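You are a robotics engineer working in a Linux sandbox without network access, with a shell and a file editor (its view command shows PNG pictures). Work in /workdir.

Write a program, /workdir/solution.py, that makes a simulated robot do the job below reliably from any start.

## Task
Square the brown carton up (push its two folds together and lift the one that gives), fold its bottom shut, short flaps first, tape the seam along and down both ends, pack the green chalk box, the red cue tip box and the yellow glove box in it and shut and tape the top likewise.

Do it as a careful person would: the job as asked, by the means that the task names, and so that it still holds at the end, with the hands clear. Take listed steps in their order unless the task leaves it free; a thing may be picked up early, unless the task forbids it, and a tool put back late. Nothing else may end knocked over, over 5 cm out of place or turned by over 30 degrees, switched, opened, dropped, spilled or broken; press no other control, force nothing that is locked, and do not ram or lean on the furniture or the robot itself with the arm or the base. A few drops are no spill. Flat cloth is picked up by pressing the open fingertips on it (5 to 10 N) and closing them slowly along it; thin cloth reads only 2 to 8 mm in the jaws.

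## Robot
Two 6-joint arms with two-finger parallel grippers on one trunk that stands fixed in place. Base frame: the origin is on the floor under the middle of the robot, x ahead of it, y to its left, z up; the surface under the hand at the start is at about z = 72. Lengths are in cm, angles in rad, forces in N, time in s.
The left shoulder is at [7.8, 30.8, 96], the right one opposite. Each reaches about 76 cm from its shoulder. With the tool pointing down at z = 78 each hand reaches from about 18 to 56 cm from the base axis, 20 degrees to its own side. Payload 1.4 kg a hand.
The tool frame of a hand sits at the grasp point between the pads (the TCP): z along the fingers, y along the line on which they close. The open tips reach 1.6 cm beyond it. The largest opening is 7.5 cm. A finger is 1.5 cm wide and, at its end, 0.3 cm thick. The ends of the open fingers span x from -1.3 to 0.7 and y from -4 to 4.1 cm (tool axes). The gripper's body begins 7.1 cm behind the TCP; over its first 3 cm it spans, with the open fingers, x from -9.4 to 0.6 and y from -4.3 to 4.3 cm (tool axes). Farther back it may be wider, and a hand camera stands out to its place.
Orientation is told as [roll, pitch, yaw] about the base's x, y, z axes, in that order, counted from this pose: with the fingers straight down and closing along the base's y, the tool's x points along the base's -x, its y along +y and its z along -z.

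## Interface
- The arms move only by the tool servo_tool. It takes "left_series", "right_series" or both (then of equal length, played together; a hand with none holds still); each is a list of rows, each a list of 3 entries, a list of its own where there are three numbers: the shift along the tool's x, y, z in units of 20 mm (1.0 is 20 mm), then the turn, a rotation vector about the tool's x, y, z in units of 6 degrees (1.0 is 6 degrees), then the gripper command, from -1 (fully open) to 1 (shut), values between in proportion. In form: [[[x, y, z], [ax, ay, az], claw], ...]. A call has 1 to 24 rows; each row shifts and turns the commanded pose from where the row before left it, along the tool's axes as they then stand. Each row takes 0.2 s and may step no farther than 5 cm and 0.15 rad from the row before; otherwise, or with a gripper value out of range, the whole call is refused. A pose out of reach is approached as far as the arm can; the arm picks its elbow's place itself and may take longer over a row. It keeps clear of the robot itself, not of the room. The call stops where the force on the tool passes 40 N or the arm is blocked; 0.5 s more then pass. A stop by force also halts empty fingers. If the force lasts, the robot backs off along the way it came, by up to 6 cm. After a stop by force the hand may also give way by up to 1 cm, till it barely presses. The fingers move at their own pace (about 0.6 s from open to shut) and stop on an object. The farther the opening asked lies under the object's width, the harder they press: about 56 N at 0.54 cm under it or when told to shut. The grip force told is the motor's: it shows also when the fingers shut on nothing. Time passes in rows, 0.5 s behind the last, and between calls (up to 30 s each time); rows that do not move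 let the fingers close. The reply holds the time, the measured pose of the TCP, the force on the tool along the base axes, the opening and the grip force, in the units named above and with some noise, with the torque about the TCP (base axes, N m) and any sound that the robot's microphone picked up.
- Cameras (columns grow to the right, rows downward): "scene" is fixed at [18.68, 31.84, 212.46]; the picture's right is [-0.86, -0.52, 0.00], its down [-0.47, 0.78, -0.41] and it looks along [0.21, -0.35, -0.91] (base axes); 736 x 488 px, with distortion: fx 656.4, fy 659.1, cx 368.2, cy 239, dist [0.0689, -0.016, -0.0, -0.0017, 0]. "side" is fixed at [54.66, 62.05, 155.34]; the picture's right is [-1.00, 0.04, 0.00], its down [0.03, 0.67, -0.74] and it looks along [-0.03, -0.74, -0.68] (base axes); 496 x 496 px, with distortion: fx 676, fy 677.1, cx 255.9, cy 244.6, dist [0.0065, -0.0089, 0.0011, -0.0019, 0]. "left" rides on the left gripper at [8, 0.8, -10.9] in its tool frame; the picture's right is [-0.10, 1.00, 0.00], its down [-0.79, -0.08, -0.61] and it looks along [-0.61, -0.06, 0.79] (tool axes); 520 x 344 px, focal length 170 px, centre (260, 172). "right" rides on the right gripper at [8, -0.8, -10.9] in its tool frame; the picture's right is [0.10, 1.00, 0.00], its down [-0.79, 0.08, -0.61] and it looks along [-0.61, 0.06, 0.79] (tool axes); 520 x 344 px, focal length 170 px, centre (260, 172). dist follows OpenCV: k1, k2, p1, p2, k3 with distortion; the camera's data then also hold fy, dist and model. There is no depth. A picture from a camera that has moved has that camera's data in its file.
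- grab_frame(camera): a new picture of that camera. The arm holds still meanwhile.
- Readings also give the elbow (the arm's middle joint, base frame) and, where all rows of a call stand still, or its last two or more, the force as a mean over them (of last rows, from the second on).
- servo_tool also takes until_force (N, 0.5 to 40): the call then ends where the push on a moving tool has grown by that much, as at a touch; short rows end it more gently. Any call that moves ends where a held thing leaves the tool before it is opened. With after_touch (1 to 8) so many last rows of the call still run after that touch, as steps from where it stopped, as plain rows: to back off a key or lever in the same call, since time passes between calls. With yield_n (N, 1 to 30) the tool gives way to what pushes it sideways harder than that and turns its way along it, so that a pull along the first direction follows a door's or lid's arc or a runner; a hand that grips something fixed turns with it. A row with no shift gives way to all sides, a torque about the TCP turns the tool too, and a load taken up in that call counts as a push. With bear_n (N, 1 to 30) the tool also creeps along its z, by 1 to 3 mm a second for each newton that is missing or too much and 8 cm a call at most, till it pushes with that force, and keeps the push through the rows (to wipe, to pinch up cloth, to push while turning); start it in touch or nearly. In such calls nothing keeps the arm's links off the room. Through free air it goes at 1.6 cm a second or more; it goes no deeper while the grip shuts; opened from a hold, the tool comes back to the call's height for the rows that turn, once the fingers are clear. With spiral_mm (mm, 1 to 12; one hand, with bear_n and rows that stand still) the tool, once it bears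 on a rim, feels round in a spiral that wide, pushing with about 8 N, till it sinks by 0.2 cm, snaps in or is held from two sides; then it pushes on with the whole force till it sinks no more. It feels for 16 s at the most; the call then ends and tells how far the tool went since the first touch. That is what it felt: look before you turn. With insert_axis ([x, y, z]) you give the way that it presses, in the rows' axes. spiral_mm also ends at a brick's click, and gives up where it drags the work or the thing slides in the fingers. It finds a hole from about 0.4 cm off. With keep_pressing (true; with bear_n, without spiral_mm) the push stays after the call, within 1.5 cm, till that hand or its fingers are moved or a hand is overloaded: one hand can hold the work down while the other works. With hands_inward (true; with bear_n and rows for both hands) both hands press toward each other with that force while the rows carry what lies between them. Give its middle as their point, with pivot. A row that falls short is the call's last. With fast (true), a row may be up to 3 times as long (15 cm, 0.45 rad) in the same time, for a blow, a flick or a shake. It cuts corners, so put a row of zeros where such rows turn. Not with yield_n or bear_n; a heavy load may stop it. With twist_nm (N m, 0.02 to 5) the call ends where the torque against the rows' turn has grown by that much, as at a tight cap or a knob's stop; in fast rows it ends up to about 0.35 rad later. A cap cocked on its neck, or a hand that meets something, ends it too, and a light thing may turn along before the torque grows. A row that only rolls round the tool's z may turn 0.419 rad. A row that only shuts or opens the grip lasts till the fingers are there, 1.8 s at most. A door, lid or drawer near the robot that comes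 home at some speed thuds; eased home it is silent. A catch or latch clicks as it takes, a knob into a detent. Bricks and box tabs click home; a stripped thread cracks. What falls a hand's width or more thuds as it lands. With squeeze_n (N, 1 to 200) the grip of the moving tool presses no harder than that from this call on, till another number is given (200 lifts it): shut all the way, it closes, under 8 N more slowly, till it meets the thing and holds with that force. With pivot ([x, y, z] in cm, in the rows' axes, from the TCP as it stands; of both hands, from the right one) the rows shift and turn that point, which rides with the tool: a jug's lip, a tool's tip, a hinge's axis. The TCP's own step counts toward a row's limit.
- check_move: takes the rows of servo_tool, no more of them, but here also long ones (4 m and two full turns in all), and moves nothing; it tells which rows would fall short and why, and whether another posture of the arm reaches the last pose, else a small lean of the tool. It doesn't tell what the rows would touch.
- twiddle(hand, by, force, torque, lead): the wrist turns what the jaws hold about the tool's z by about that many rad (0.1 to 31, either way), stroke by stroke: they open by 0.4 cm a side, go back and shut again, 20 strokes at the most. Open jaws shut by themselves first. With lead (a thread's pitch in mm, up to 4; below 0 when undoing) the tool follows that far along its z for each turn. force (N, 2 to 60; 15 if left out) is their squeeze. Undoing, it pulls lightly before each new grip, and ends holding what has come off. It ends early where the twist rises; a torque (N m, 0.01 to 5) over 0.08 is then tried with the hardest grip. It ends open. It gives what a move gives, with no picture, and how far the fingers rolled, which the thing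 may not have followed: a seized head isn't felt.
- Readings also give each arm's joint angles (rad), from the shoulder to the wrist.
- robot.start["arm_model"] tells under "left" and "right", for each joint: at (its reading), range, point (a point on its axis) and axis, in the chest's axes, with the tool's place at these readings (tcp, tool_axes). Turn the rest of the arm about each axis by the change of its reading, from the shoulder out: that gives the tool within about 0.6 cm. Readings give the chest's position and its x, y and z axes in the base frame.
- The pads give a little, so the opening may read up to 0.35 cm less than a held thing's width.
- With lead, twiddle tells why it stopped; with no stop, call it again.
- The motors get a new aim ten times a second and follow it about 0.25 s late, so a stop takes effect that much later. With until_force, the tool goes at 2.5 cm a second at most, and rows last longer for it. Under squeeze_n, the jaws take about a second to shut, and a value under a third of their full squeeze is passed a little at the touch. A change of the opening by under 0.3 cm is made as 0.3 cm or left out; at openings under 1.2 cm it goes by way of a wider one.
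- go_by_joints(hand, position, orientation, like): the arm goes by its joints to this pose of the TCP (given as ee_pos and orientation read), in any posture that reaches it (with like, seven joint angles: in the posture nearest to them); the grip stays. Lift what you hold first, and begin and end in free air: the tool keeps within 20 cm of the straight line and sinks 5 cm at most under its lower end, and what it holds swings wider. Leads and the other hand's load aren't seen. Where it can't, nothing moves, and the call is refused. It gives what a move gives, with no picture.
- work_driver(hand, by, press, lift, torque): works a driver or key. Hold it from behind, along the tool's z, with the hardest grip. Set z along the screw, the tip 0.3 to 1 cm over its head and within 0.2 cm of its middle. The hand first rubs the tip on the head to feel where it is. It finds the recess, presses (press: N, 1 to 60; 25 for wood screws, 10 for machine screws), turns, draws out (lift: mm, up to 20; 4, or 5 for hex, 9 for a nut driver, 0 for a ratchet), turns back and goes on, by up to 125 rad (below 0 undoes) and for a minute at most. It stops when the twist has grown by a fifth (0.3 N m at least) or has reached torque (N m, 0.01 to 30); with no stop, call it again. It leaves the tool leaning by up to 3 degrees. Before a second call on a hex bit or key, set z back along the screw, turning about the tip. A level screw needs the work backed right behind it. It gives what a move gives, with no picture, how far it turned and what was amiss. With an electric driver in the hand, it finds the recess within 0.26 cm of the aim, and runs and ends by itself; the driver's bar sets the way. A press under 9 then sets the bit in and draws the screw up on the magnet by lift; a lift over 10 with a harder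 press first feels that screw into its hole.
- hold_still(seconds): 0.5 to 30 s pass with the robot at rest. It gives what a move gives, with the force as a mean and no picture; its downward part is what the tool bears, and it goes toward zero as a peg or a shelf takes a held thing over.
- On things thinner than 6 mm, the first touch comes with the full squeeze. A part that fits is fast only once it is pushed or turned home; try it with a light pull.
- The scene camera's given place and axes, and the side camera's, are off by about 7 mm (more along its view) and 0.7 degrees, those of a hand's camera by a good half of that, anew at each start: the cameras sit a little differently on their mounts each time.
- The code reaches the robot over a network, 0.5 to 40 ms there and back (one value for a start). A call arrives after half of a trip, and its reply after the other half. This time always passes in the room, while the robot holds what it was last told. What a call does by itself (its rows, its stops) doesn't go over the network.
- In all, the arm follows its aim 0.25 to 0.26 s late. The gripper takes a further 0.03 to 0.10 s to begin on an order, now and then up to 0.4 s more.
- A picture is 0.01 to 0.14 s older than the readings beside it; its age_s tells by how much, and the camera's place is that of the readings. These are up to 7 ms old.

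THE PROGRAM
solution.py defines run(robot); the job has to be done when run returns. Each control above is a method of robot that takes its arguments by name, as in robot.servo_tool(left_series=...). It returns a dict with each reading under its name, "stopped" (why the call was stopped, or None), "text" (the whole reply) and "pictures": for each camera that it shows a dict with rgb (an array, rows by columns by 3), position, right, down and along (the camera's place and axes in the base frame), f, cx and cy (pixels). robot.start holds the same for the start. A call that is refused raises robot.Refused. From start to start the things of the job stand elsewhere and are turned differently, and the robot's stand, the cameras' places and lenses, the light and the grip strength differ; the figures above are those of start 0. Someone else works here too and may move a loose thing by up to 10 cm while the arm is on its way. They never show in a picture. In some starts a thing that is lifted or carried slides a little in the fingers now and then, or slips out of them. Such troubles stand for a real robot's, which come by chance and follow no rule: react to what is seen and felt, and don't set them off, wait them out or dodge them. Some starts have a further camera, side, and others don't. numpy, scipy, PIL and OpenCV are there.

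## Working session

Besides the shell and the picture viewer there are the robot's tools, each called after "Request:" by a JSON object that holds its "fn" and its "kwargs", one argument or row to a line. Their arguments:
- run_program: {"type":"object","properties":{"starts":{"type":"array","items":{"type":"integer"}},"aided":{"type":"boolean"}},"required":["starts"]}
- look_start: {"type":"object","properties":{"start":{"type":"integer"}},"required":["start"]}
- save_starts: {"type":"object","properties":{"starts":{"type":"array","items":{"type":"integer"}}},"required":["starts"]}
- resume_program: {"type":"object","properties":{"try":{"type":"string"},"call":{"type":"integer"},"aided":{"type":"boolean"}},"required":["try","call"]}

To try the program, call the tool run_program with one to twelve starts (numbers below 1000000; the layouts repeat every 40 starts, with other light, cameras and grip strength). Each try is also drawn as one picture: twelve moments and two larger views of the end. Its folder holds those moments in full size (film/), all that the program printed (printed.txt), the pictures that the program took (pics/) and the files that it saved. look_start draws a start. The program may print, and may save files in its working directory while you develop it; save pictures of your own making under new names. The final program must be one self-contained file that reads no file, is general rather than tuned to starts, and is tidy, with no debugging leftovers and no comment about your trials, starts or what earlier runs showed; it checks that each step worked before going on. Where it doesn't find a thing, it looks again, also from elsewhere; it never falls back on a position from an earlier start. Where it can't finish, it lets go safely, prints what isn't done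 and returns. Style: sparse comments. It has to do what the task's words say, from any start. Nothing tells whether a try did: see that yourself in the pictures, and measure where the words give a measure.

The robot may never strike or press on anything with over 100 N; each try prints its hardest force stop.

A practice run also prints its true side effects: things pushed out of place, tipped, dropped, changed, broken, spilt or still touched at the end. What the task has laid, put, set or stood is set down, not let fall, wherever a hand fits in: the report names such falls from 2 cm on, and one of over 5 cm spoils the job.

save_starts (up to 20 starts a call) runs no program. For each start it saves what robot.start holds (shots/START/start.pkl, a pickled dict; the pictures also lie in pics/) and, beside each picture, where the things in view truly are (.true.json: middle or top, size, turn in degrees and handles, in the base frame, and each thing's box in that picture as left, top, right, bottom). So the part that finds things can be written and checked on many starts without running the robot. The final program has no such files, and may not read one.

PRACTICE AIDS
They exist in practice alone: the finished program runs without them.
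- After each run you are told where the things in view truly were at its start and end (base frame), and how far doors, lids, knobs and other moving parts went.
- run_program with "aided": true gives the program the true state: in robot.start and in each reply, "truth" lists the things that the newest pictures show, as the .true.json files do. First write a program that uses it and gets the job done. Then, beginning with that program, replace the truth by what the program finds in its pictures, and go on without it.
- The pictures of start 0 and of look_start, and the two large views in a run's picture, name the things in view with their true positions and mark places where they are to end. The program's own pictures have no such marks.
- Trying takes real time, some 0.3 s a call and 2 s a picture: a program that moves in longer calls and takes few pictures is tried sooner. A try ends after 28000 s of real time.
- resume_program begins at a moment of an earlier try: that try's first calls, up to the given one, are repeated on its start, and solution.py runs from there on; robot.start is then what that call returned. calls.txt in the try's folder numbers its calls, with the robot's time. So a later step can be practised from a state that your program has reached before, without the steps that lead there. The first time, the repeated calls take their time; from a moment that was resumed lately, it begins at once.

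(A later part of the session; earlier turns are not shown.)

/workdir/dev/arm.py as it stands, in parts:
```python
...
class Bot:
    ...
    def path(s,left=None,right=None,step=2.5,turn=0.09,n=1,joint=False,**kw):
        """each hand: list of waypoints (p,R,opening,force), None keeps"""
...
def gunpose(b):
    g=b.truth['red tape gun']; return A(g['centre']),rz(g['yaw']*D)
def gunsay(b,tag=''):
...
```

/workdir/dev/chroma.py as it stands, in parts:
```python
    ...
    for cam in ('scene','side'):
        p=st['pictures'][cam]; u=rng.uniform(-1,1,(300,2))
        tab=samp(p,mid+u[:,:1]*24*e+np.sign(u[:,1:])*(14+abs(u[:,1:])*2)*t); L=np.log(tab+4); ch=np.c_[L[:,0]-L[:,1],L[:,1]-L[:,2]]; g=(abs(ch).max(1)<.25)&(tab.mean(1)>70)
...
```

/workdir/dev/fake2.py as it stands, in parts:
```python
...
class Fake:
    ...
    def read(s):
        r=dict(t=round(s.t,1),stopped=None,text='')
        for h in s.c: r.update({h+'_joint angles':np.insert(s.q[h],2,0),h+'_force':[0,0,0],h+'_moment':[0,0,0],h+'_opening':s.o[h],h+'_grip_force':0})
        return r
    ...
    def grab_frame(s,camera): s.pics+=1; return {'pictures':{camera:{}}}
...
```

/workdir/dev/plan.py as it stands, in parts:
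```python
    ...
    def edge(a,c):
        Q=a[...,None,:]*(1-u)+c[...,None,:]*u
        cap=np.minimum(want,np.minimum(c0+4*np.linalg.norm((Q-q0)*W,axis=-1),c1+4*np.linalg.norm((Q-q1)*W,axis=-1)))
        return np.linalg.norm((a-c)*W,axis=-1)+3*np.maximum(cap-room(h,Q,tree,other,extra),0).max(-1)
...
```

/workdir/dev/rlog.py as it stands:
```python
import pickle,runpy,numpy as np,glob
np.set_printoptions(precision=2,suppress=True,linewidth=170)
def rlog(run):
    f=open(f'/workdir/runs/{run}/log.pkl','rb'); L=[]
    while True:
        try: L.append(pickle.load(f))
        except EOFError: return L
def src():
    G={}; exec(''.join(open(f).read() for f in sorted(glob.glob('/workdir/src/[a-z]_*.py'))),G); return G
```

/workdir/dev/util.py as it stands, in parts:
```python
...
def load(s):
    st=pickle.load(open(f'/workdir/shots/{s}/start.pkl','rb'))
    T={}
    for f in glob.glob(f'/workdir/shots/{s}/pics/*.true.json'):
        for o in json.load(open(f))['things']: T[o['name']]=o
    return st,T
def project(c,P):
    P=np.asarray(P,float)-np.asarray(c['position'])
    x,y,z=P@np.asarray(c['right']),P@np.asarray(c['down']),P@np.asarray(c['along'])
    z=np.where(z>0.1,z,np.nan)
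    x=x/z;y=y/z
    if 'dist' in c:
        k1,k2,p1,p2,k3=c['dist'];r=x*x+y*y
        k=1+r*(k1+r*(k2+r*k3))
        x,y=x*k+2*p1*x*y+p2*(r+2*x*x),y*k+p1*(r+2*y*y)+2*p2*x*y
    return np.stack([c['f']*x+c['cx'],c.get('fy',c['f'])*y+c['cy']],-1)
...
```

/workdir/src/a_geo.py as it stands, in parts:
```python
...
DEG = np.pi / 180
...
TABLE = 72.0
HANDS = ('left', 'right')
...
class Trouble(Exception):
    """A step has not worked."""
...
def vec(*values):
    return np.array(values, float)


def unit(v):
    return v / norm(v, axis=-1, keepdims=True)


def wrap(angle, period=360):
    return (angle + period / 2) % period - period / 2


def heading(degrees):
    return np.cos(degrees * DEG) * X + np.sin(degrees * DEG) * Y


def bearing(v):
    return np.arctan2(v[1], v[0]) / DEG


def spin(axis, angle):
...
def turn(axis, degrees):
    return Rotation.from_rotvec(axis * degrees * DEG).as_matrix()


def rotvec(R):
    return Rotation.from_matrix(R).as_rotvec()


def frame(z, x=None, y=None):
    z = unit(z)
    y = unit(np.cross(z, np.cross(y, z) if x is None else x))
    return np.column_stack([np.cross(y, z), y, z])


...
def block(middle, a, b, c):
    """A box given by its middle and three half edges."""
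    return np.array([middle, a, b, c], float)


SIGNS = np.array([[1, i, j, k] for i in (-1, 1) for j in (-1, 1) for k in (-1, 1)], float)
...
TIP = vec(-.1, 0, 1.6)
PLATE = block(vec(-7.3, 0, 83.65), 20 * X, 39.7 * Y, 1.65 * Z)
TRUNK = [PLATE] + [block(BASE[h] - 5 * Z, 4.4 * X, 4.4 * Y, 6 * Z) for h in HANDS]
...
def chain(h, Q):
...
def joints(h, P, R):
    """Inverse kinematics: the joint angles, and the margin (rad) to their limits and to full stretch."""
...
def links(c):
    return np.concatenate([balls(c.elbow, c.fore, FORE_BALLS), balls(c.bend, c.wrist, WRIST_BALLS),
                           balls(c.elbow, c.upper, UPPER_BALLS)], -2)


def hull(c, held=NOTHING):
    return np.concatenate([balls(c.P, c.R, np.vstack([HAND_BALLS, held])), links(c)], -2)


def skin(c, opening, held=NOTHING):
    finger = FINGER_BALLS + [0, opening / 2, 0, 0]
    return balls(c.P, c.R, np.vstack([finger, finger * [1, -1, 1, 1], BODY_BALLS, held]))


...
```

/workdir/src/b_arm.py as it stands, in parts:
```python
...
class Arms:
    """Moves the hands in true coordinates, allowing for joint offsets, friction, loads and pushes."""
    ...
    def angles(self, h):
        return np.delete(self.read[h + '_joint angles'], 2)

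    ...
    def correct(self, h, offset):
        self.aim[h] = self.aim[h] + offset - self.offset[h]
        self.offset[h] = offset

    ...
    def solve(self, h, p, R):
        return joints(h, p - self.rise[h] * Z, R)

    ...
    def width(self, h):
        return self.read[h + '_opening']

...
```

View /workdir/v/a.jpg

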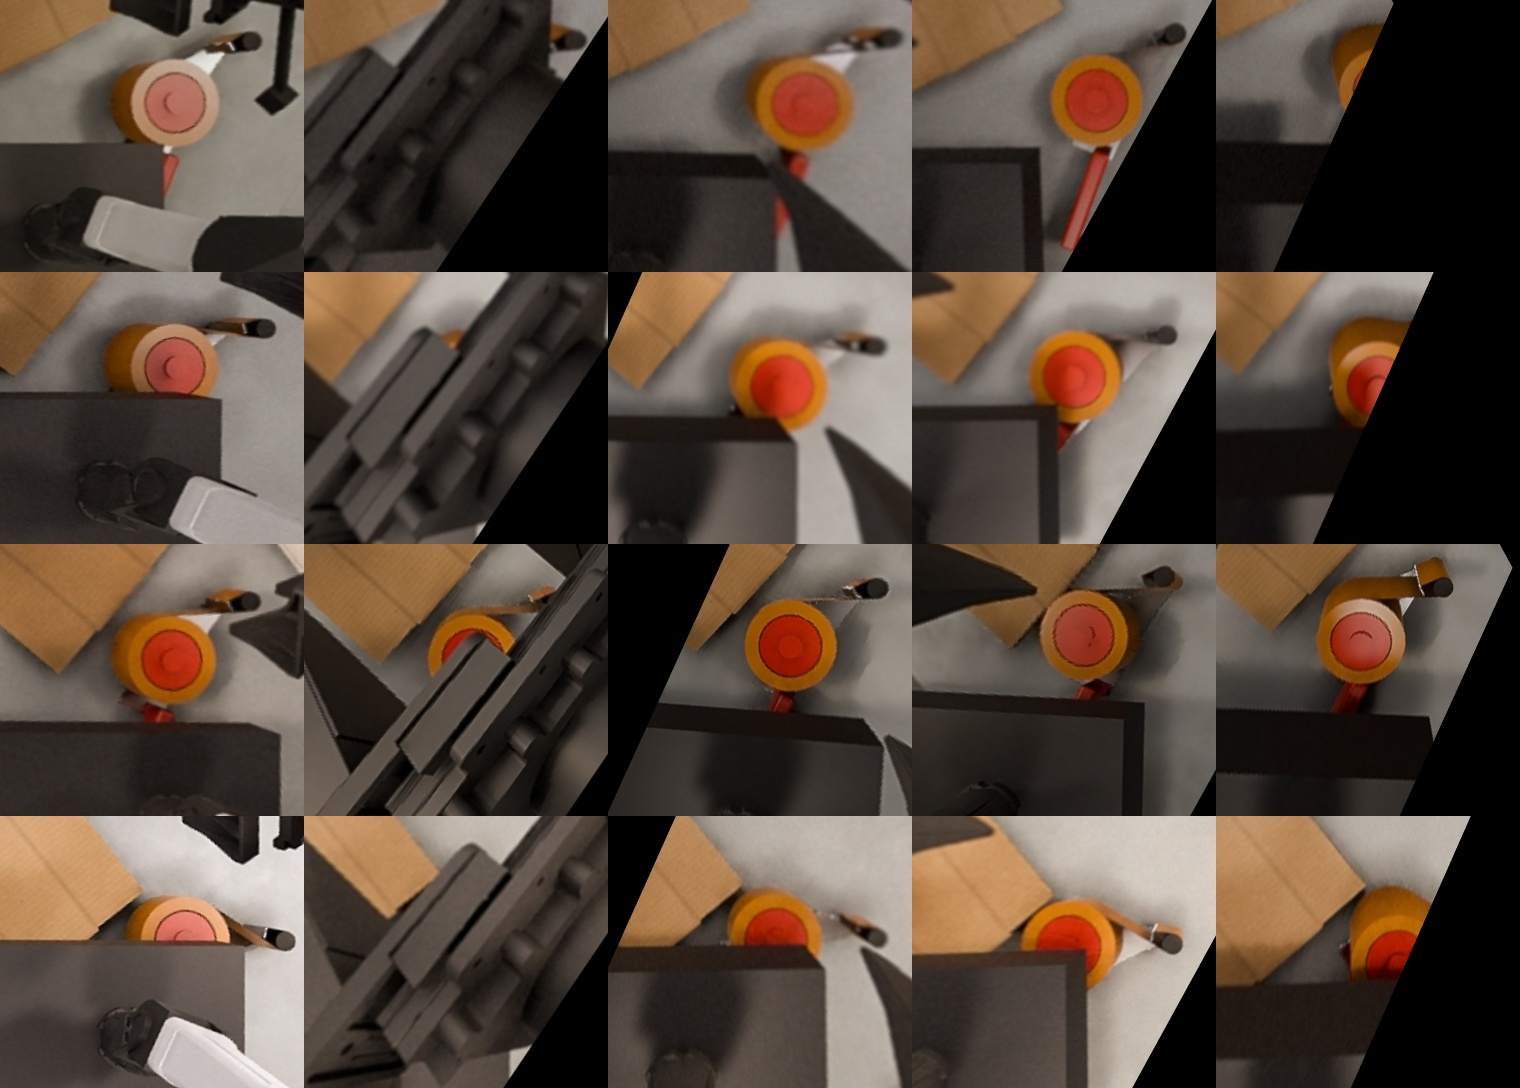

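```bash
cd /workdir; cat > src/c_see.py <<'EOF'

# ---------------------------------------------------------------- pictures

class View:
    """A picture and the place of its camera."""

    def __init__(self, camera, picture):
        self.camera, self.rgb, self.C = camera, picture['rgb'], vec(*picture['position'])
        self.A = frame(vec(*picture['along']), x=vec(*picture['right']))
        self.f, self.centre = vec(picture['f'], picture.get('fy', picture['f'])), vec(picture['cx'], picture['cy']) - .5
        self.dist = vec(*picture.get('dist', [0] * 5))
        self.told = self.C, self.A

    def project(self, points):
        local = (points - self.C) @ self.A
        flat = local[..., :2] / np.maximum(local[..., 2:], .5)
        r = np.minimum((flat ** 2).sum(-1, keepdims=True), 1)
        flat = flat * (1 + r * (self.dist[0] + r * self.dist[1]) + 2 * flat @ self.dist[[3, 2], None]) + r * self.dist[[3, 2]]
        return np.clip(flat * self.f + self.centre, -8000, 8000)

    def rays(self, pixels):
        flat = cv2.undistortPoints(((pixels - self.centre) / self.f).reshape(-1, 1, 2), np.eye(3), self.dist)[:, 0]
        return unit(np.c_[flat, np.ones(len(flat))])

    def features(self):
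        grey = cv2.resize(cv2.cvtColor(self.rgb, cv2.COLOR_RGB2GRAY), None, fx=2, fy=2, interpolation=cv2.INTER_CUBIC)
        mask = np.full(grey.shape, 255, np.uint8)
        if self.camera in HANDS:
            mask[280:, 220:820] = 0
        spots, looks = cv2.SIFT_create(2500, contrastThreshold=.012).detectAndCompute(grey, mask)
        small = [i for i, spot in enumerate(spots) if spot.size < 16]
        pixels = np.array([spots[i].pt for i in small]) / 2 - .375
        return self.rays(pixels), np.sqrt(looks / looks.sum(1, keepdims=True))[small]


def matches(views):
    """Spots seen in two views: both views' numbers, and the rays to the spot in their cameras' axes."""
    features, found = [view.features() for view in views], []
    for i, (rays, looks) in enumerate(features):
        for j, (others, likes) in enumerate(features[:i]):
            alike = looks @ likes.T
            own, best = np.arange(len(rays)), alike.argmax(1)
            first, mutual = alike[own, best], alike.argmax(0)[best] == own
            alike[own, best] = 0
            good = np.nonzero(mutual & (1 - first < .6 * (1 - alike.max(1))))[0][:150]
            if len(good) >= 8:
                found.append((np.full(len(good), i), np.full(len(good), j), rays[good], others[best[good]]))
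    return [np.concatenate(column) for column in zip(*found)]


def miss(base, a, b):
    """By how much (rad) two rays from cameras that lie `base` apart fail to meet."""
    na, nb = np.cross(base, a), np.cross(base, b)
    return (na * b).sum(1) / np.sqrt((na ** 2).sum(1) + (nb ** 2).sum(1) + 1e-9)


class Eyes:
    """Takes pictures, and finds from them how the joints and cameras differ from what the robot reads."""

    def __init__(self, arms):
        self.arms, self.mount, self.fix = arms, {}, {camera: np.zeros(6) for camera in (*HANDS, 'scene')}
        for h in HANDS:
            view, c = View(h, arms.robot.start['pictures'][h]), chain(h, arms.angles(h))
            self.mount[h] = (view.C - c.P) @ c.R, c.R.T @ view.A

    def locate(self, view, offset, fix):
        C, A = view.told
        if view.camera in HANDS:
            h, (at, axes) = view.camera, self.mount[view.camera]
            c = chain(h, joints(h, C - A @ axes.T @ at, A @ axes.T)[0] + offset)
            C, A = c.P + c.R @ at, c.R @ axes
        return C + (A @ fix[..., :3, None])[..., 0], A @ Rotation.from_rotvec(fix[..., 3:]).as_matrix()

    def shoot(self, camera):
        view = View(camera, self.arms.robot.grab_frame(camera=camera)['pictures'][camera])
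        view.C, view.A = self.locate(view, self.arms.offset.get(camera), self.fix[camera])
        return view

    def calibrate(self, views):
        """Fit the joints' offsets and the cameras' mounts to the views; gives the points that they share."""
        I, J, first, second = matches(views)
        spread = np.r_[np.tile(np.r_[vec(1, 1, 1, 3, 3, 3) * DEG, [.25] * 3, [.4 * DEG] * 3], 2), [.7] * 3, [.7 * DEG] * 3,
                       np.tile(vec(.05, .1, .1, .25, .25, .25) * DEG, len(views))]
        start = {'left': 0, 'right': 12, 'scene': 18}

        def cameras(x):
            x = x * spread
            found = [self.locate(view, x[..., start[view.camera]:][..., :6] + x[..., 30 + 6 * i:36 + 6 * i],
                                 x[..., start[view.camera] + 6:][..., :6]) for i, view in enumerate(views)]
            return [np.stack(column) for column in zip(*found)]

        x, sharp = np.zeros(len(spread)), np.array([view.f[0] for view in views])
        weight = np.sqrt(2 / (sharp[I] ** -2 + sharp[J] ** -2))
        for tolerance in np.r_[np.geomspace(12, .4, 14), [.4] * 4]:
            (C, A), (moved, turned) = cameras(x), cameras(x + 1e-4 * np.eye(len(x)))
            turns = rotvec((turned @ np.swapaxes(A, 1, 2)[:, None]).reshape(-1, 3, 3)).reshape(moved.shape)
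            G = np.swapaxes(np.concatenate([moved - C[:, None], turns], -1), 1, 2).reshape(-1, len(x)) / 1e-4
            base, a, b = C[I] - C[J], (A[I] @ first[..., None])[..., 0], (A[J] @ second[..., None])[..., 0]
            error = miss(base, a, b)
            slopes = [np.transpose([miss(*vary(1e-5 * e)) - error for e in np.eye(3)]) / 1e-5 for vary in (
                lambda e: (base + e, a, b), lambda e: (base, a + np.cross(e, a), b), lambda e: (base, a, b + np.cross(e, b)))]
            trust = weight / (1 + (error * weight / tolerance) ** 2) / (2.5 * tolerance)
            columns = np.c_[6 * I[:, None] + np.arange(6), 6 * J[:, None] + np.arange(6)]
            D = coo_matrix(((np.hstack([slopes[0], slopes[1], -slopes[0], slopes[2]]) * trust[:, None]).ravel(),
                            (np.arange(len(I)).repeat(12), columns.ravel())), (len(I), len(G))).tocsr()
            x -= np.linalg.solve(G.T @ (D.T @ D @ G) + np.eye(len(x)), G.T @ (D.T @ (error * trust)) + x)
        good = abs(error * weight) < .8
        if good.sum() < 500:
            raise Trouble('the pictures have too little in common')
        for camera, i in start.items():
            self.fix[camera] = (x * spread)[i + 6:i + 12]
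            if camera in HANDS:
                self.arms.correct(camera, (x * spread)[i:i + 6])
        for view, *found in zip(views, C, A):
            view.C, view.A = found
        across = np.cross(a, b)
        near, far = ((np.cross(ray, base) * across).sum(1) / (across ** 2).sum(1) for ray in (b, a))
        self.debug = x, error * weight, I, J
        return (C[I] + near[:, None] * a)[good & (norm(across, axis=1) > .2) & (near > 5) & (far > 5)]

EOF
cat > dev/caltest.py <<'EOF'
import sys,time; sys.path.insert(0,'/workdir/dev')
from rlog import *; import util
globals().update(src())
class R: pass
def setup(s,**k):
    D=pickle.load(open(f'/workdir/runs/070_start{s}/cap.pkl','rb')); r=R(); r.start=D['start']; a=Arms(r); e=Eyes(a)
    V=[View(x['cam'],x['pic']) for x in D['shots'] if x['tag']=='tour']
    return D,a,e,V
if __name__=='__main__':
  for s in (0,3,13,22,31):
    D,a,e,V=setup(s); t=time.time(); P=e.calibrate(V); x,err,I,J=e.debug
    print(s,'%.0fs'%(time.time()-t),len(err),(abs(err)<.8).sum(),'scene',((I==22)&(abs(err)<.8)).sum(),'med %.2f'%np.median(abs(err[abs(err)<1.5])),len(P),'play %.2f'%x[30:-6].std())
    print('   ',a.offset['left']/DEG,a.offset['right']/DEG,x[6:12],x[18:30])
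    print('    touch',[(h,np.round((chain(h,q+a.offset[h]).P+chain(h,q+a.offset[h]).R@(TIP+np.clip(-4*chain(h,q).R[2],-1,1)*[.75,.3,0]))[2]-(72 if h=='right' else 72.85),2).item()) for h,q,f in D['touches']])
    pickle.dump((a.offset,e.fix,P,[(v.C,v.A) for v in V]),open(f'/tmp/cal{s}.pkl','wb'))
EOF
python3 dev/caltest.py
```

```text
0 5s 8549 4626 scene 652 med 0.13 3282 play 0.33
    [ 0.97  0.21  0.2   1.6   0.83 -1.04] [-1.27 -0.12  0.54  3.89 -2.51  0.39] [-0.94  0.2  -0.72 -0.05  0.24  0.66] [-0.92  0.28  0.38 -0.31 -0.13  0.32 -0.05  0.41 -0.62 -0.69  0.51  1.04]
    touch [('right', -0.13), ('right', -0.12)]
3 5s 8715 4730 scene 296 med 0.17 3336 play 0.53
    [-0.48  0.12  0.46 -0.21 -1.78 -1.61] [ 0.09 -0.15  0.25  0.54  0.83 -0.41] [-0.45  0.08 -1.2   0.65 -0.37 -0.01] [ 0.18 -0.69  0.05 -0.04  0.46  0.26  0.44  0.47 -1.05 -0.09  0.89  0.05]
    touch [('left', -0.26), ('left', -0.43), ('right', -0.11), ('right', -0.09)]
13 6s 9505 4957 scene 709 med 0.12 3690 play 0.36
    [ 0.11  0.53  0.32 -2.53 -2.06 -1.24] [-0.6   0.46 -0.08 -0.49  1.37 -1.17] [ 1.26  0.12 -1.75  0.11  0.93  0.22] [-0.08  1.   -1.65 -0.33  0.28  0.19 -0.95 -0.79  0.94  0.62 -0.56 -0.26]
    touch [('left', -0.67), ('left', -0.66), ('right', -0.37), ('right', -0.26)]
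22 6s 7932 3759 scene 594 med 0.13 2421 play 0.35
    [ 1.67  0.23  0.52 -1.41  0.09  0.05] [-2.09  0.68  0.44  3.59 -0.98 -2.68] [-0.75  0.86 -1.11 -0.23  0.6   0.79] [ 0.8  -0.43 -0.12  0.27  0.23 -0.32 -0.17 -0.16 -0.4   0.1   0.16  1.83]
    touch [('left', -0.62), ('left', -0.75), ('right', -0.97), ('right', -0.84)]
31 5s 9631 4599 scene 249 med 0.18 3095 play 0.76
    [ 0.31 -0.3   0.94 -4.55 -0.05 -1.55] [-0.14  0.06  0.42 -2.33  1.81 -0.02] [ 0.03  1.92 -0.77 -0.07 -0.35 -0.18] [-0.9  -0.17  0.47 -0.71 -1.01 -0.39 -0.75 -0.41  0.63  0.45 -0.73  0.51]
    touch [('left', -0.24), ('left', -0.28), ('right', -0.37), ('right', -0.37)]
```

```bash
cd /workdir; cat > src/d_fit.py <<'EOF'

# ---------------------------------------------------------------- finding things

# Hue (degrees), its tolerance and half the usual saturation.
PAINTS = {'brown': (33, 13, .22), 'yellow': (11, 12, .35), 'red': (80, 24, .25), 'green': (-72, 38, .16),
          'orange': (38, 20, .3)}
GRID = np.stack(np.meshgrid(np.arange(-5., 95), np.arange(-75., 55), [TABLE], indexing='ij'), -1)[:, :, 0]


class Sight:
    """What the pixels of a view speak for: from -1 (against) to 1 (for), and 0 where something is in the way."""

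    def __init__(self, view, white, hulls, blocks):
        self.view, self.maps = view, {}
        rows, columns = view.rgb.shape[:2]
        pixels = np.stack(np.meshgrid(np.arange(1.5, columns, 4), np.arange(1.5, rows, 4)), -1)
        self.rays = (view.rays(pixels.reshape(-1, 2)) @ view.A.T).reshape(*pixels.shape[:2], 3)
        away = hulls[:, :3] - view.C
        far = norm(away, axis=1)
        wide = np.sqrt(np.maximum(1 - ((hulls[:, 3] + .015 * far) / far) ** 2, 0))
        self.hidden = (self.rays @ unit(away[wide > 0]).T > wide[wide > 0]).any(-1) | self.behind(blocks)
        r, g, b = np.moveaxis(cv2.GaussianBlur(view.rgb.astype(np.float32), (0, 0), .6) / np.float32(unit(white) * 3 ** .5), -1, 0)
        self.level = (r + g + b) / 3
        self.hue, self.strength = np.arctan2(r - g, g - b) / DEG, np.hypot(r - g, g - b) / (self.level + 10)
        plain = self.level[self.shown(self.hidden | ~self.behind([block(vec(36, -5, TABLE), 18 * X, 28 * Y, .1 * Z)]))
                           & (self.strength < .08)]
        self.level /= np.percentile(plain, 75) if len(plain) > 200 else white.mean()

    def behind(self, blocks):
        hit = np.zeros(self.rays.shape[:2], bool)
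        for b in blocks:
            dual = np.linalg.inv(b[1:])
            start, pace = (self.view.C - b[0]) @ dual, self.rays @ dual + 1e-9
            enter, leave = (-np.sign(pace) - start) / pace, (np.sign(pace) - start) / pace
            hit |= np.maximum(enter.max(-1), 0) < leave.min(-1)
        return hit

    def shown(self, hidden):
        return cv2.resize(np.float32(hidden), self.level.shape[::-1]) < .3

    def map(self, paint, blocks=()):
        if paint not in self.maps:
            if paint == 'table':
                value = np.minimum(2 - self.strength / .07, (self.level - .52) / .1)
            elif paint == 'black':
                value = np.minimum(2 - self.strength / .15, (.45 - self.level) / .12)
            else:
                hue, tolerance, half = PAINTS[paint]
                value = np.minimum(2 * self.strength / half - 2, (tolerance - abs(self.hue - hue)) / 3)
                if paint in BOXES:
                    label = self.strength < .2, np.maximum(self.level - 1.1, .4 - self.level) / .1 - 1
                    value = np.where(label[0], np.maximum(value, np.minimum(label[1], 0)), value)
            self.maps[paint] = np.clip(value, -1, 1).astype(np.float32)
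        return self.maps[paint] * self.shown(self.hidden | self.behind(blocks))


def heat(sights, paint, height, blocks=()):
    """The mean vote of the sights over the table's grid, at a height above it."""
    total, count = 0, .5
    for sight in sights:
        where = np.float32(sight.view.project(GRID + height * Z))
        vote = cv2.remap(sight.map(paint, blocks), where, None, cv2.INTER_LINEAR)
        total, count = total + vote, count + (vote != 0)
    return np.float32(total / count)


def peak(votes, size):
    return GRID[np.unravel_index(cv2.blur(votes, (size, size)).argmax(), votes.shape)]


Fit = namedtuple('Fit', 'x fill seen')


def fit(sights, shape, guess, spread, blocks=(), rounds=22, count=50):
    """The numbers x for which shape(x), convex polygons by paint, best covers that paint in the sights.

    Also gives the mean vote inside the outline, and in how many views' worth it is seen."""
    rng, guess, spread = np.random.default_rng(0), vec(*guess), vec(*spread)
    first = shape(guess[None])
    middle, layers = np.mean([polygons[0].mean((0, 1)) for polygons in first.values()], 0), []
    for sight in sights:
        if unit(middle - sight.view.C) @ sight.view.A[:, 2] > .45:
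            scale = norm(middle - sight.view.C) / sight.view.f[0]
            layers += [(sight.view, paint, sight.map(paint, blocks), scale) for paint in first]

    def cover(corners, votes):
        low = np.clip(corners.min((0, 1)) // 16, 0, votes.shape[::-1])
        part = votes[low[1]:max(corners[..., 1].max() // 16 + 2, 0), low[0]:max(corners[..., 0].max() // 16 + 2, 0)]
        mask = np.zeros(part.shape, np.uint8)
        for polygon in np.int32(corners - 16 * low) if part.size else ():
            cv2.fillConvexPoly(mask, polygon, 1, cv2.LINE_8, 4)
        return part[mask.view(bool)]

    mean, cov = guess, np.diag(spread ** 2)
    for k in range(rounds):
        tries = mean + rng.normal(size=(count * (3 if k < 2 else 1), len(mean))) @ np.linalg.cholesky(cov).T
        drawn, score = shape(tries), -.3 * (((tries - guess) / spread) ** 2).sum(1)
        for view, paint, votes, scale in layers:
            score += [cover(corners, votes).sum() * scale * .2 for corners in np.int32(16 * view.project(drawn[paint]))]
        best = tries[np.argsort(-score)[:count // 5]]
        step, mean = best - mean, best.mean(0)
        cov = .45 * cov + .55 * (.3 * step.T @ step / len(best) + .7 * np.cov(best.T)) + 1e-6 * np.diag(spread ** 2)
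    drawn, total, shown, seen = shape(mean[None]), 0, 1e-6, 0
    for view, paint, votes, scale in layers:
        corners = view.project(drawn[paint][0])
        inside = cover(np.int32(16 * corners), votes)
        total, shown = total + inside.sum() * scale, shown + np.count_nonzero(inside) * scale
        seen += np.count_nonzero(inside) / max(cv2.contourArea(cv2.convexHull(np.float32(corners.reshape(-1, 2)))), 1)
    return Fit(mean, total / shown, seen / len(first))


def posed(x, points):
    """Points of a thing whose first three numbers are its x, y and turn."""
    R = spin(2, x[:, 2] * DEG)
    return np.c_[x[:, :2], np.full(len(x), TABLE)][:, None, None] + points @ np.swapaxes(R, 1, 2)[:, None]


def faces(middle, size):
    corners = SIGNS[:, 1:] * size / 2 + middle
    return corners[[[1, 3, 7, 5], [0, 1, 3, 2], [4, 5, 7, 6], [0, 1, 5, 4], [2, 3, 7, 6]]]


def disc(middle, radius):
    """A level disc as four-cornered pieces."""
    rim = middle + radius * heading(np.arange(18)[:, None] * 20)
    return rim[[[i, i + 1, 16 - i, 17 - i] for i in range(8)]]


BOXES = {'green': vec(10.5, 5.4, 2.8), 'red': vec(9, 5, 3), 'yellow': vec(12, 5.6, 3.4)}
FLAT = faces(.45 * Z, vec(37, 25.2, .9))

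# The gun lies on its side; its axes start under the roll's middle, with x toward the nose.
HUB = np.concatenate([disc(5.45 * Z, 3.75), faces(vec(-12.3, -2.6, 2.9), vec(12, 1.9, 2.8))])
NOSE = faces(vec(11.15, -5.95, 2.9), vec(2.1, 2.1, 5.2))

EOF
cat > dev/seetest.py <<'EOF'
import sys,time; sys.path.insert(0,'/workdir/dev')
from caltest import *
def sights(s,tags=('tour',)):
    D,a,e,V=setup(s); off,e.fix,P,poses=pickle.load(open(f'/tmp/cal{s}.pkl','rb'))
    for h in HANDS: a.correct(h,off[h])
    S=[];V=[]
    for i,x in enumerate(D['shots']):
        v=View(x['cam'],x['pic']); v.C,v.A=poses[i] if x['tag']=='tour' and 'raw' not in tags else e.locate(v,a.offset.get(v.camera),e.fix[v.camera]); V.append(v)
    white={}
    for cam in ('left','right','scene'):
        px=np.vstack([cv2.remap(v.rgb,np.float32(v.project(GRID[25:55,50:90])),None,1).reshape(-1,3) for v in V[:23] if v.camera==cam]).astype(float)
        px=px[(px.min(1)>70)&(px.max(1)<1.3*px.min(1))]; white[cam]=np.median(px,0)
    for v,x in zip(V,D['shots']):
        if x['tag'] not in tags: continue
        a.read.update(x['read']); H=[]
        for h in HANDS:
            c=chain(h,a.angles(h)+a.offset[h]); sk=skin(c,a.width(h))
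            H+=[sk[:-4]+[0,0,0,.25],links(c)] if h==v.camera else [sk+[0,0,0,.6],hull(c)]
        S.append(Sight(v,white[v.camera],np.vstack(H),[block(PLATE[0],*PLATE[1:]*[[1.04],[1.02],[1.3]])]+TRUNK[1:]))
    return D,a,e,S,P
if __name__=='__main__':
    rows=[]
    for s in (0,3,13,22,31):
        D,a,e,S,P=sights(s); t=time.time()
        H=[heat(S,p,z) for p,z in (('table',0),('brown',.8),('red',3),('yellow',3),('green',3))]
        ims=[cv2.cvtColor(np.uint8(127+127*cv2.resize(h[::-1,::-1],None,fx=2,fy=2,interpolation=0)),8) for h in H]; im=np.zeros_like(ims[0])
        for p in P:
            if 70<p[2]<101: cv2.circle(im,(int((54-p[1])*2),int((94-p[0])*2)),0,cv2.applyColorMap(np.uint8([[(p[2]-70)*8]]),2)[0,0].tolist(),-1)
        rows.append(np.hstack(ims+[im]))
    cv2.imwrite('v/a.jpg',np.vstack(rows))
    cv2.imwrite('v/b.jpg',np.vstack([np.hstack([cv2.resize(np.uint8(S[i].view.rgb[...,::-1]*(.4+.6*S[i].shown(S[i].hidden)[...,None])),(520,344)) for i in r]) for r in ((3,10,22),(15,17,21))]))
EOF
python3 dev/seetest.py
```

```text
(no output)
```

View /workdir/v/a.jpg

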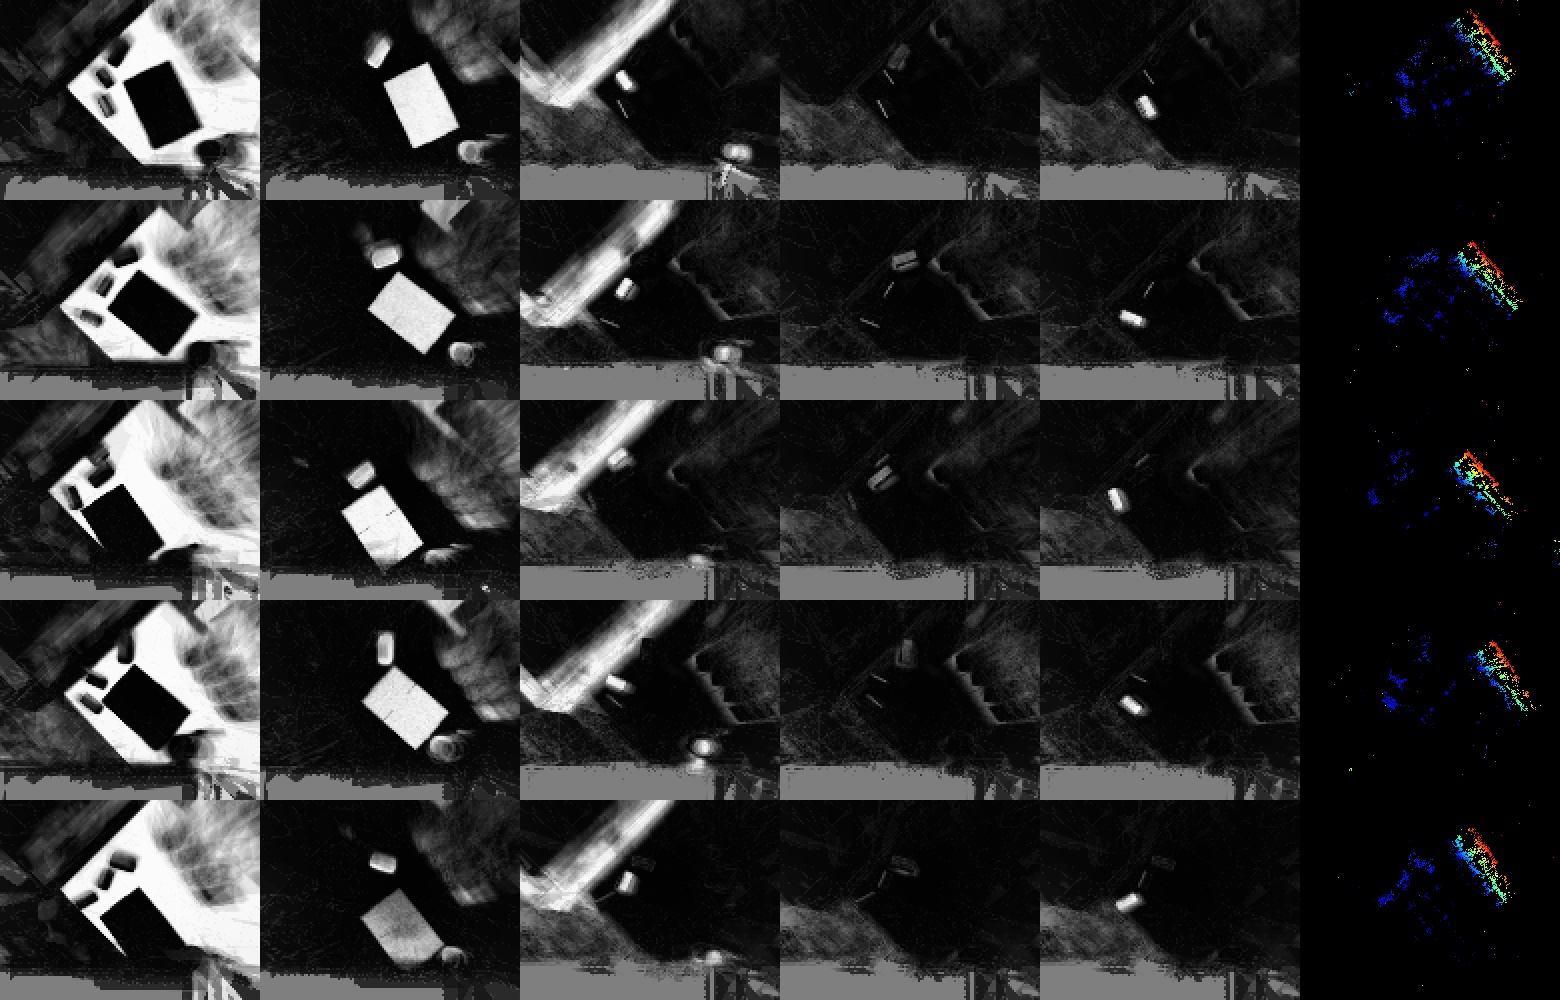

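View /workdir/v/b.jpg

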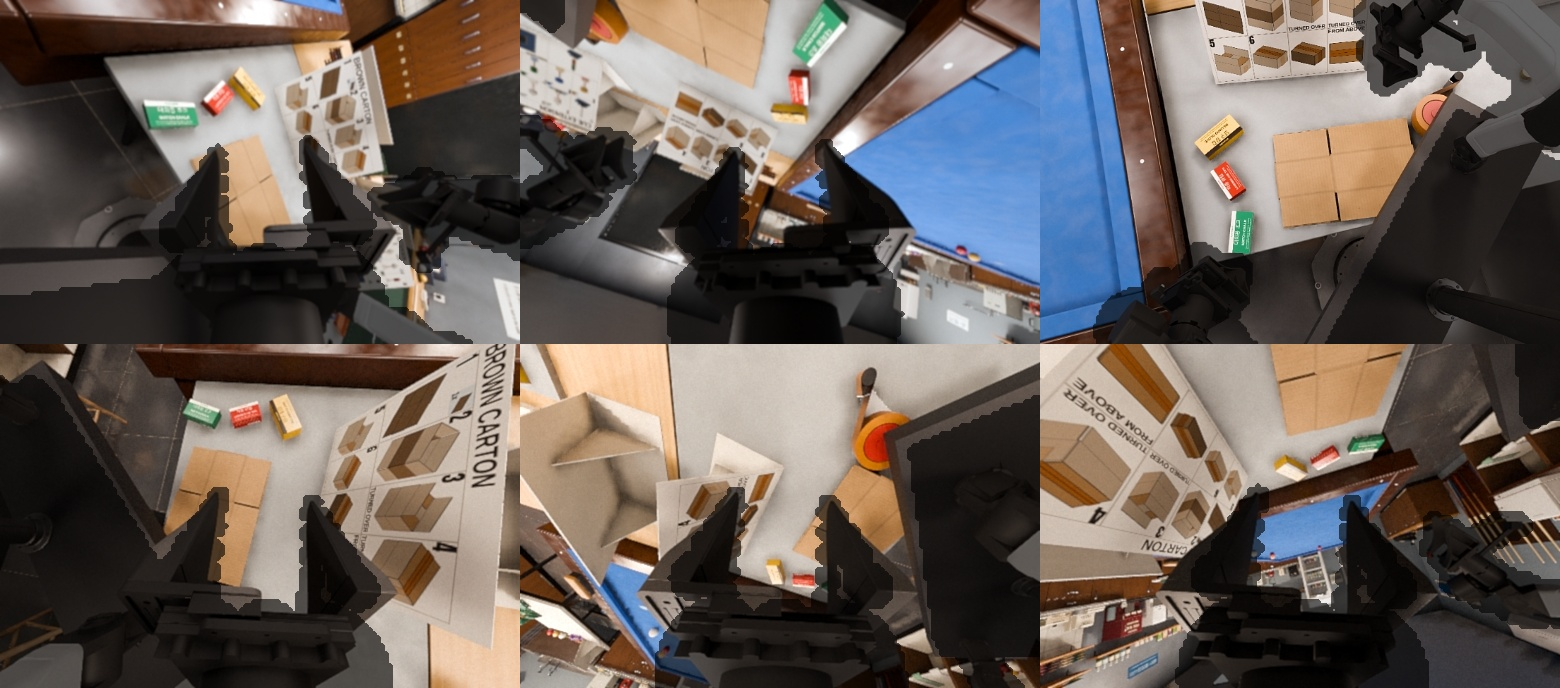

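```bash
cd /workdir; cat > /tmp/h.py <<'EOF'
import sys; sys.path.insert(0,'/workdir/dev')
from seetest import *
rng=np.random.default_rng(0); im=np.full((520,1500,3),255,np.uint8)
for s in (0,3,13,22,31):
    D,a,e,S,P=sights(s); T=D['truth']; c,ee,t=util.flat(T); u=rng.uniform(-1,1,(25,2)); g=T['red tape gun']; G=spin(2,g['yaw']*DEG); hub=g['centre']+G@[3,.9,2.5]; r=heading(u[:,:1]*180)
    C={(20,90,160):c+7.5*ee+.9*Z+u[:,:1]*17*ee+u[:,1:]*11*t,(255,0,255):hub+r*3*abs(u[:,1:]),(0,120,255):hub+4.6*r}
    for n,o in T.items():
        if n.endswith(' box'): d=heading(o['yaw']); C[{'g':(0,160,0),'r':(0,0,255),'y':(0,210,230)}[n[0]]]=vec(*o['centre'])+o['size'][2]/2*Z+u[:,:1]*o['size'][0]*.42*d+u[:,1:]*o['size'][1]*.4*np.cross(Z,d)
    for k in S:
        for col,p in C.items():
            w=np.float32(k.view.project(p))[None]; ok=cv2.remap(np.float32(k.shown(k.hidden)),w,None,0)[0]>0
            h,st,lv=[cv2.remap(np.float32(m),w,None,0)[0][ok] for m in (k.hue,k.strength,k.level)]
            for x,y,l in zip(h,st,lv):
                cv2.circle(im,(int(400+3.5*x),int(500-250*y)),0,col,-1); cv2.circle(im,(int(900+400*l),int(500-250*y)),0,col,-1)
for k in range(-100,101,20): cv2.putText(im,str(k),(int(400+3.5*k)-8,515),0,.4,0)
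for k in np.arange(0,2,.25): cv2.putText(im,str(k),(0,int(500-250*k)),0,.4,0); cv2.putText(im,str(k),(int(900+400*k)-8,515),0,.4,0)
cv2.imwrite('v/a.png',im)
EOF
python3 /tmp/h.py
```

```text
(no output)
```

View /workdir/v/a.png

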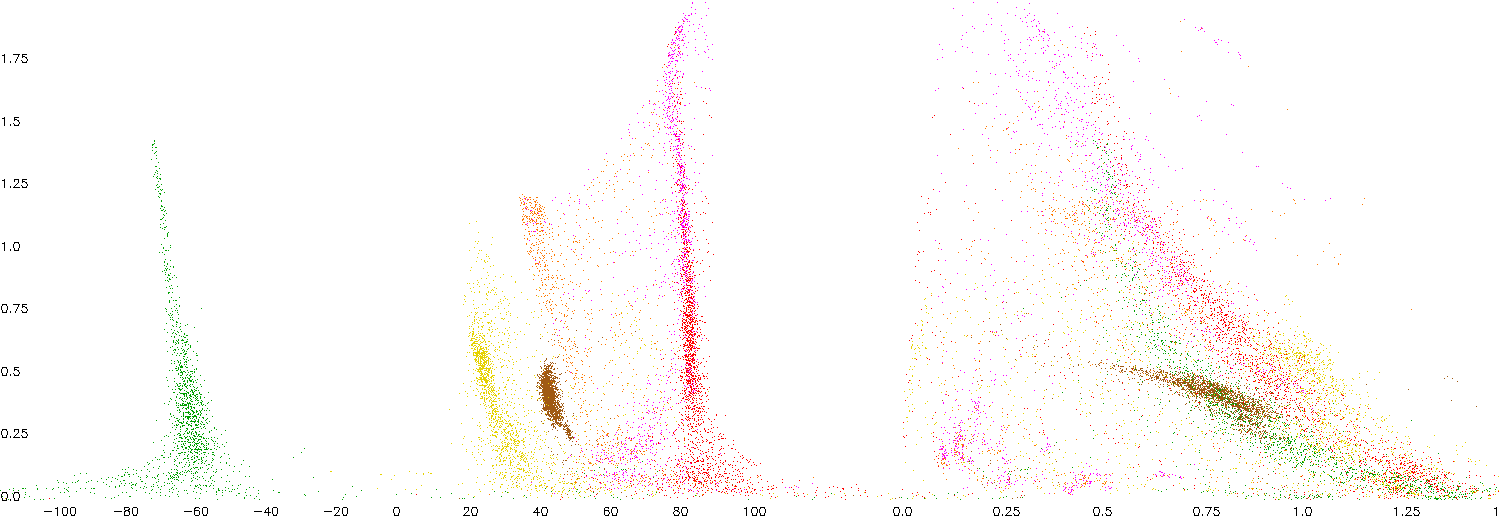

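```bash
cd /workdir; python3 - <<'EOF'
p='src/d_fit.py'; s=open(p).read()
old=s[s.index("PAINTS = "):s.index("GRID = ")]
s=s.replace(old,"PAINTS = {'brown': (44.5, 10.5, .19), 'yellow': (22, 12, .2), 'red': (85, 11, .25), 'green': (-63, 22, .14)}\n")
s+='''
def table_corner(sights):
    """The table's near left corner, and the direction that leads away from its front edge."""
    votes = np.max([heat(sights, paint, 0) for paint in ('table', 'brown', 'green', 'yellow')], 0)
    near = (norm(GRID[..., :2] - [42, 8], axis=-1) < 36) & (GRID[..., 0] > 16)
    cells, votes = GRID[near], votes[near]

    def loss(x):
        inside = (cells - [x[0], x[1], TABLE]) @ np.array([heading(x[2]), heading(x[2] - 90)]).T
        return -votes @ (1 + np.tanh(inside)).prod(1)

    x = min((minimize(loss, [45, y, -45], method='Powell') for y in (10, 25)), key=lambda found: found.fun).x
    return vec(x[0], x[1], TABLE), heading(x[2])


def leaflet(points):
    """The blocks of the tent-shaped leaflet, from the spots on its face."""
    points = points[(points[:, 2] > TABLE + 5) & (points[:, 2] < TABLE + 27) & (norm(points[:, :2], axis=1) < 110)]
    best = 0, None, None
    for angle in np.arange(-90, 0, .5):
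        foot = points @ heading(angle) - .364 * (points[:, 2] - TABLE)
        counts, edges = np.histogram(foot, 400, (0, 100))
        counts = np.convolve(counts, np.ones(5), 'same')
        best = max(best, (counts.max(), angle, abs(foot - edges[counts.argmax()]) < .9), key=lambda b: b[0])
    if best[0] < 100:
        return []
    away, along, face = heading(best[1]), heading(best[1] + 90), points[best[2]]
    middle = (np.median(face @ away - .364 * (face[:, 2] - TABLE)) * away + TABLE * Z
              + np.percentile(face @ along, [1.5, 98.5]).mean() * along)
    slope = 13.25 * Z + 4.82 * away
    back = 4 * unit(np.cross(slope, along)) * np.sign(np.cross(slope, along) @ away)
    return [block(middle + slope + back, 22 * along, slope, back), block(middle + 15 * away + 13.25 * Z, 22 * along, 5 * away, 13.25 * Z)]

'''
open(p,'w').write(s)
EOF
cat > /tmp/t.py <<'EOF'
import sys; sys.path.insert(0,'/workdir/dev')
from seetest import *
for s in (0,3,13,22,31):
    D,a,e,S,P=sights(s); T=D['truth']; t0=time.time(); corner,away=table_corner(S); L=leaflet(P); o=T['carton leaflet']; d=heading(o['yaw']+90)
    print(s,'corner',corner,'%.1f'%bearing(away),'leaflet',L[1][0]-5.35*unit(L[1][2])-o['centre'],'%.1f %.1f'%(bearing(L[1][2]),wrap(o['yaw']+90)))
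    c,ee,t=util.flat(T); mid=c+7.5*ee
    on=((GRID-corner)@away>1)&((GRID-corner)@np.cross(away,Z)>1)
    def err(f,c,y,per=180): return '%s fill %.2f seen %.1f'%(np.r_[f.x[:2]-c[:2],wrap(f.x[2]-y,per),f.x[3:]],f.fill,f.seen)
    p=peak(np.where(on,heat(S,'brown',.8,L),-1),23); f=fit(S[::2],lambda x:{'brown':posed(x,FLAT)},[*p[:2],-135],[3,3,20],L); print('  flat',err(f,mid,bearing(ee)))
    for nm,K in (('left',S[:11]),('right',S[11:22]),('scene',S[22:])):
        g=fit(K,lambda x:{'brown':posed(x,FLAT)+x[:,3,None,None,None]*Z},[*f.x,0],[.5,.5,1,.5],L); print('     ',nm,err(g,mid,bearing(ee)))
    K=[S[10],S[21],S[22]]
    for n,size in BOXES.items():
        o=[v for k,v in T.items() if k.startswith(n) and k.endswith('box')][0]; sh=faces(size[2]/2*Z,size)
        p=peak(np.where(on&(GRID[...,1]>-24),heat(K,n,size[2],L),-1),5); f=fit(K,lambda x:{n:posed(x,sh)},[*p[:2],0],[1.5,1.5,60],L); print('  ',n,err(f,o['centre'],o['yaw']))
    o=T['red tape gun']; hub=o['centre']+spin(2,o['yaw']*DEG)@[3,.9,0]; K=S[15:23]
    p=peak(np.where(on&(GRID[...,1]<-24)&(GRID[...,0]>8),heat(K,'red',5.4,L),-1),6); f=fit(K,lambda x:{'red':posed(x,HUB),'black':posed(x,NOSE)},[*p[:2],-45],[2,2,25],L); print('   gun',err(f,hub,o['yaw'],360),'%.0fs'%(time.time()-t0))
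EOF
python3 /tmp/t.py
```

```text
0 corner [50.82 21.3  72.  ] -46.2 leaflet [-0.71 -1.88 -0.05] -49.5 -50.0
  flat [-1.67 -0.29 -0.81] fill 0.94 seen 9.1
      left [-1.53 -1.02 -0.35 -0.3 ] fill 0.96 seen 9.7
      right [-1.68 -0.19 -0.95 -0.14] fill 0.96 seen 7.0
      scene [-1.47 -0.64 -0.89 -0.81] fill 0.97 seen 1.0
   green [-1.05 -0.34 -1.41] fill 0.69 seen 2.8
   red [-1.25 -0.46 -1.02] fill 0.67 seen 2.7
   yellow [-1.42 -0.84 -0.64] fill 0.66 seen 2.9
   gun [-1.35 -0.25 -0.09] fill 0.65 seen 2.1 3s
3 corner [41.18 25.13 72.  ] -45.4 leaflet [ 1.24 -1.37 -0.05] -45.0 -46.0
  flat [-0.35 -0.4   0.44] fill 0.95 seen 9.0
      left [-0.21 -0.6   0.88 -0.09] fill 0.96 seen 9.4
      right [-0.42 -0.34  0.33 -0.02] fill 0.95 seen 6.8
      scene [-0.18 -0.49  0.79 -0.51] fill 0.97 seen 1.0
   green [ 0.02 -0.06  3.48] fill 0.76 seen 1.9
   red [-0.02 -0.1  -1.96] fill 0.71 seen 2.5
   yellow [ 0.   -0.22 -1.18] fill 0.75 seen 3.1
   gun [-0.09 -0.7   1.36] fill 0.36 seen 2.8 4s
13 corner [48.96 30.03 72.  ] -47.3 leaflet [ 3.41 -0.42 -0.05] -46.5 -46.0
  flat [ 0.14 -0.73 -0.81] fill 0.80 seen 7.1
      left [ 0.08 -0.93 -0.83 -0.44] fill 0.88 seen 6.3
      right [-0.03 -0.8  -1.32 -0.45] fill 0.83 seen 5.0
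      scene [ 0.08 -0.82 -0.31 -0.54] fill 0.91 seen 1.0
   green [ 0.41 -0.73  0.99] fill 0.75 seen 1.9
   red [ 0.29 -0.88  0.02] fill 0.73 seen 2.8
   yellow [ 0.13 -0.9  -0.28] fill 0.71 seen 2.9
   gun [ -7.55   3.31 -10.9 ] fill 0.60 seen 2.3 4s
22 corner [47.  22.7 72. ] -47.0 leaflet [ 0.52 -2.71 -0.05] -53.0 -52.0
  flat [-1.52 -1.34 -1.4 ] fill 0.94 seen 9.4
      left [-1.29 -1.57 -0.83 -0.42] fill 0.96 seen 9.6
      right [-1.58 -1.52 -1.42 -0.66] fill 0.97 seen 7.7
      scene [-1.3  -1.31 -1.29 -0.19] fill 0.97 seen 1.0
   green [-0.46 -0.98  1.26] fill 0.75 seen 2.5
   red [-0.65 -1.37 -0.4 ] fill 0.76 seen 2.8
   yellow [-0.97 -1.78 -1.22] fill 0.74 seen 2.9
   gun [-1.46 -1.06 -2.75] fill 0.43 seen 4.1 4s
31 corner [49.39 24.71 72.  ] -45.4 leaflet [ 1.78 -1.62 -0.05] -55.0 -53.0
  flat [ 0.36 -0.6  -0.67] fill 0.83 seen 7.1
      left [ 0.64 -0.63 -0.88 -0.66] fill 0.85 seen 6.0
      right [ 0.37 -0.64 -0.48 -0.31] fill 0.85 seen 4.9
      scene [ 0.62 -0.36 -0.29 -0.33] fill 0.86 seen 1.0
   green [ 1.   -0.32  0.99] fill 0.70 seen 2.9
   red [ 0.93 -0.5  -0.31] fill 0.59 seen 2.9
   yellow [ 0.85 -0.42 -1.78] fill 0.44 seen 2.8
   gun [ 0.56 -1.09 -0.45] fill 0.16 seen 2.4 4s
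```

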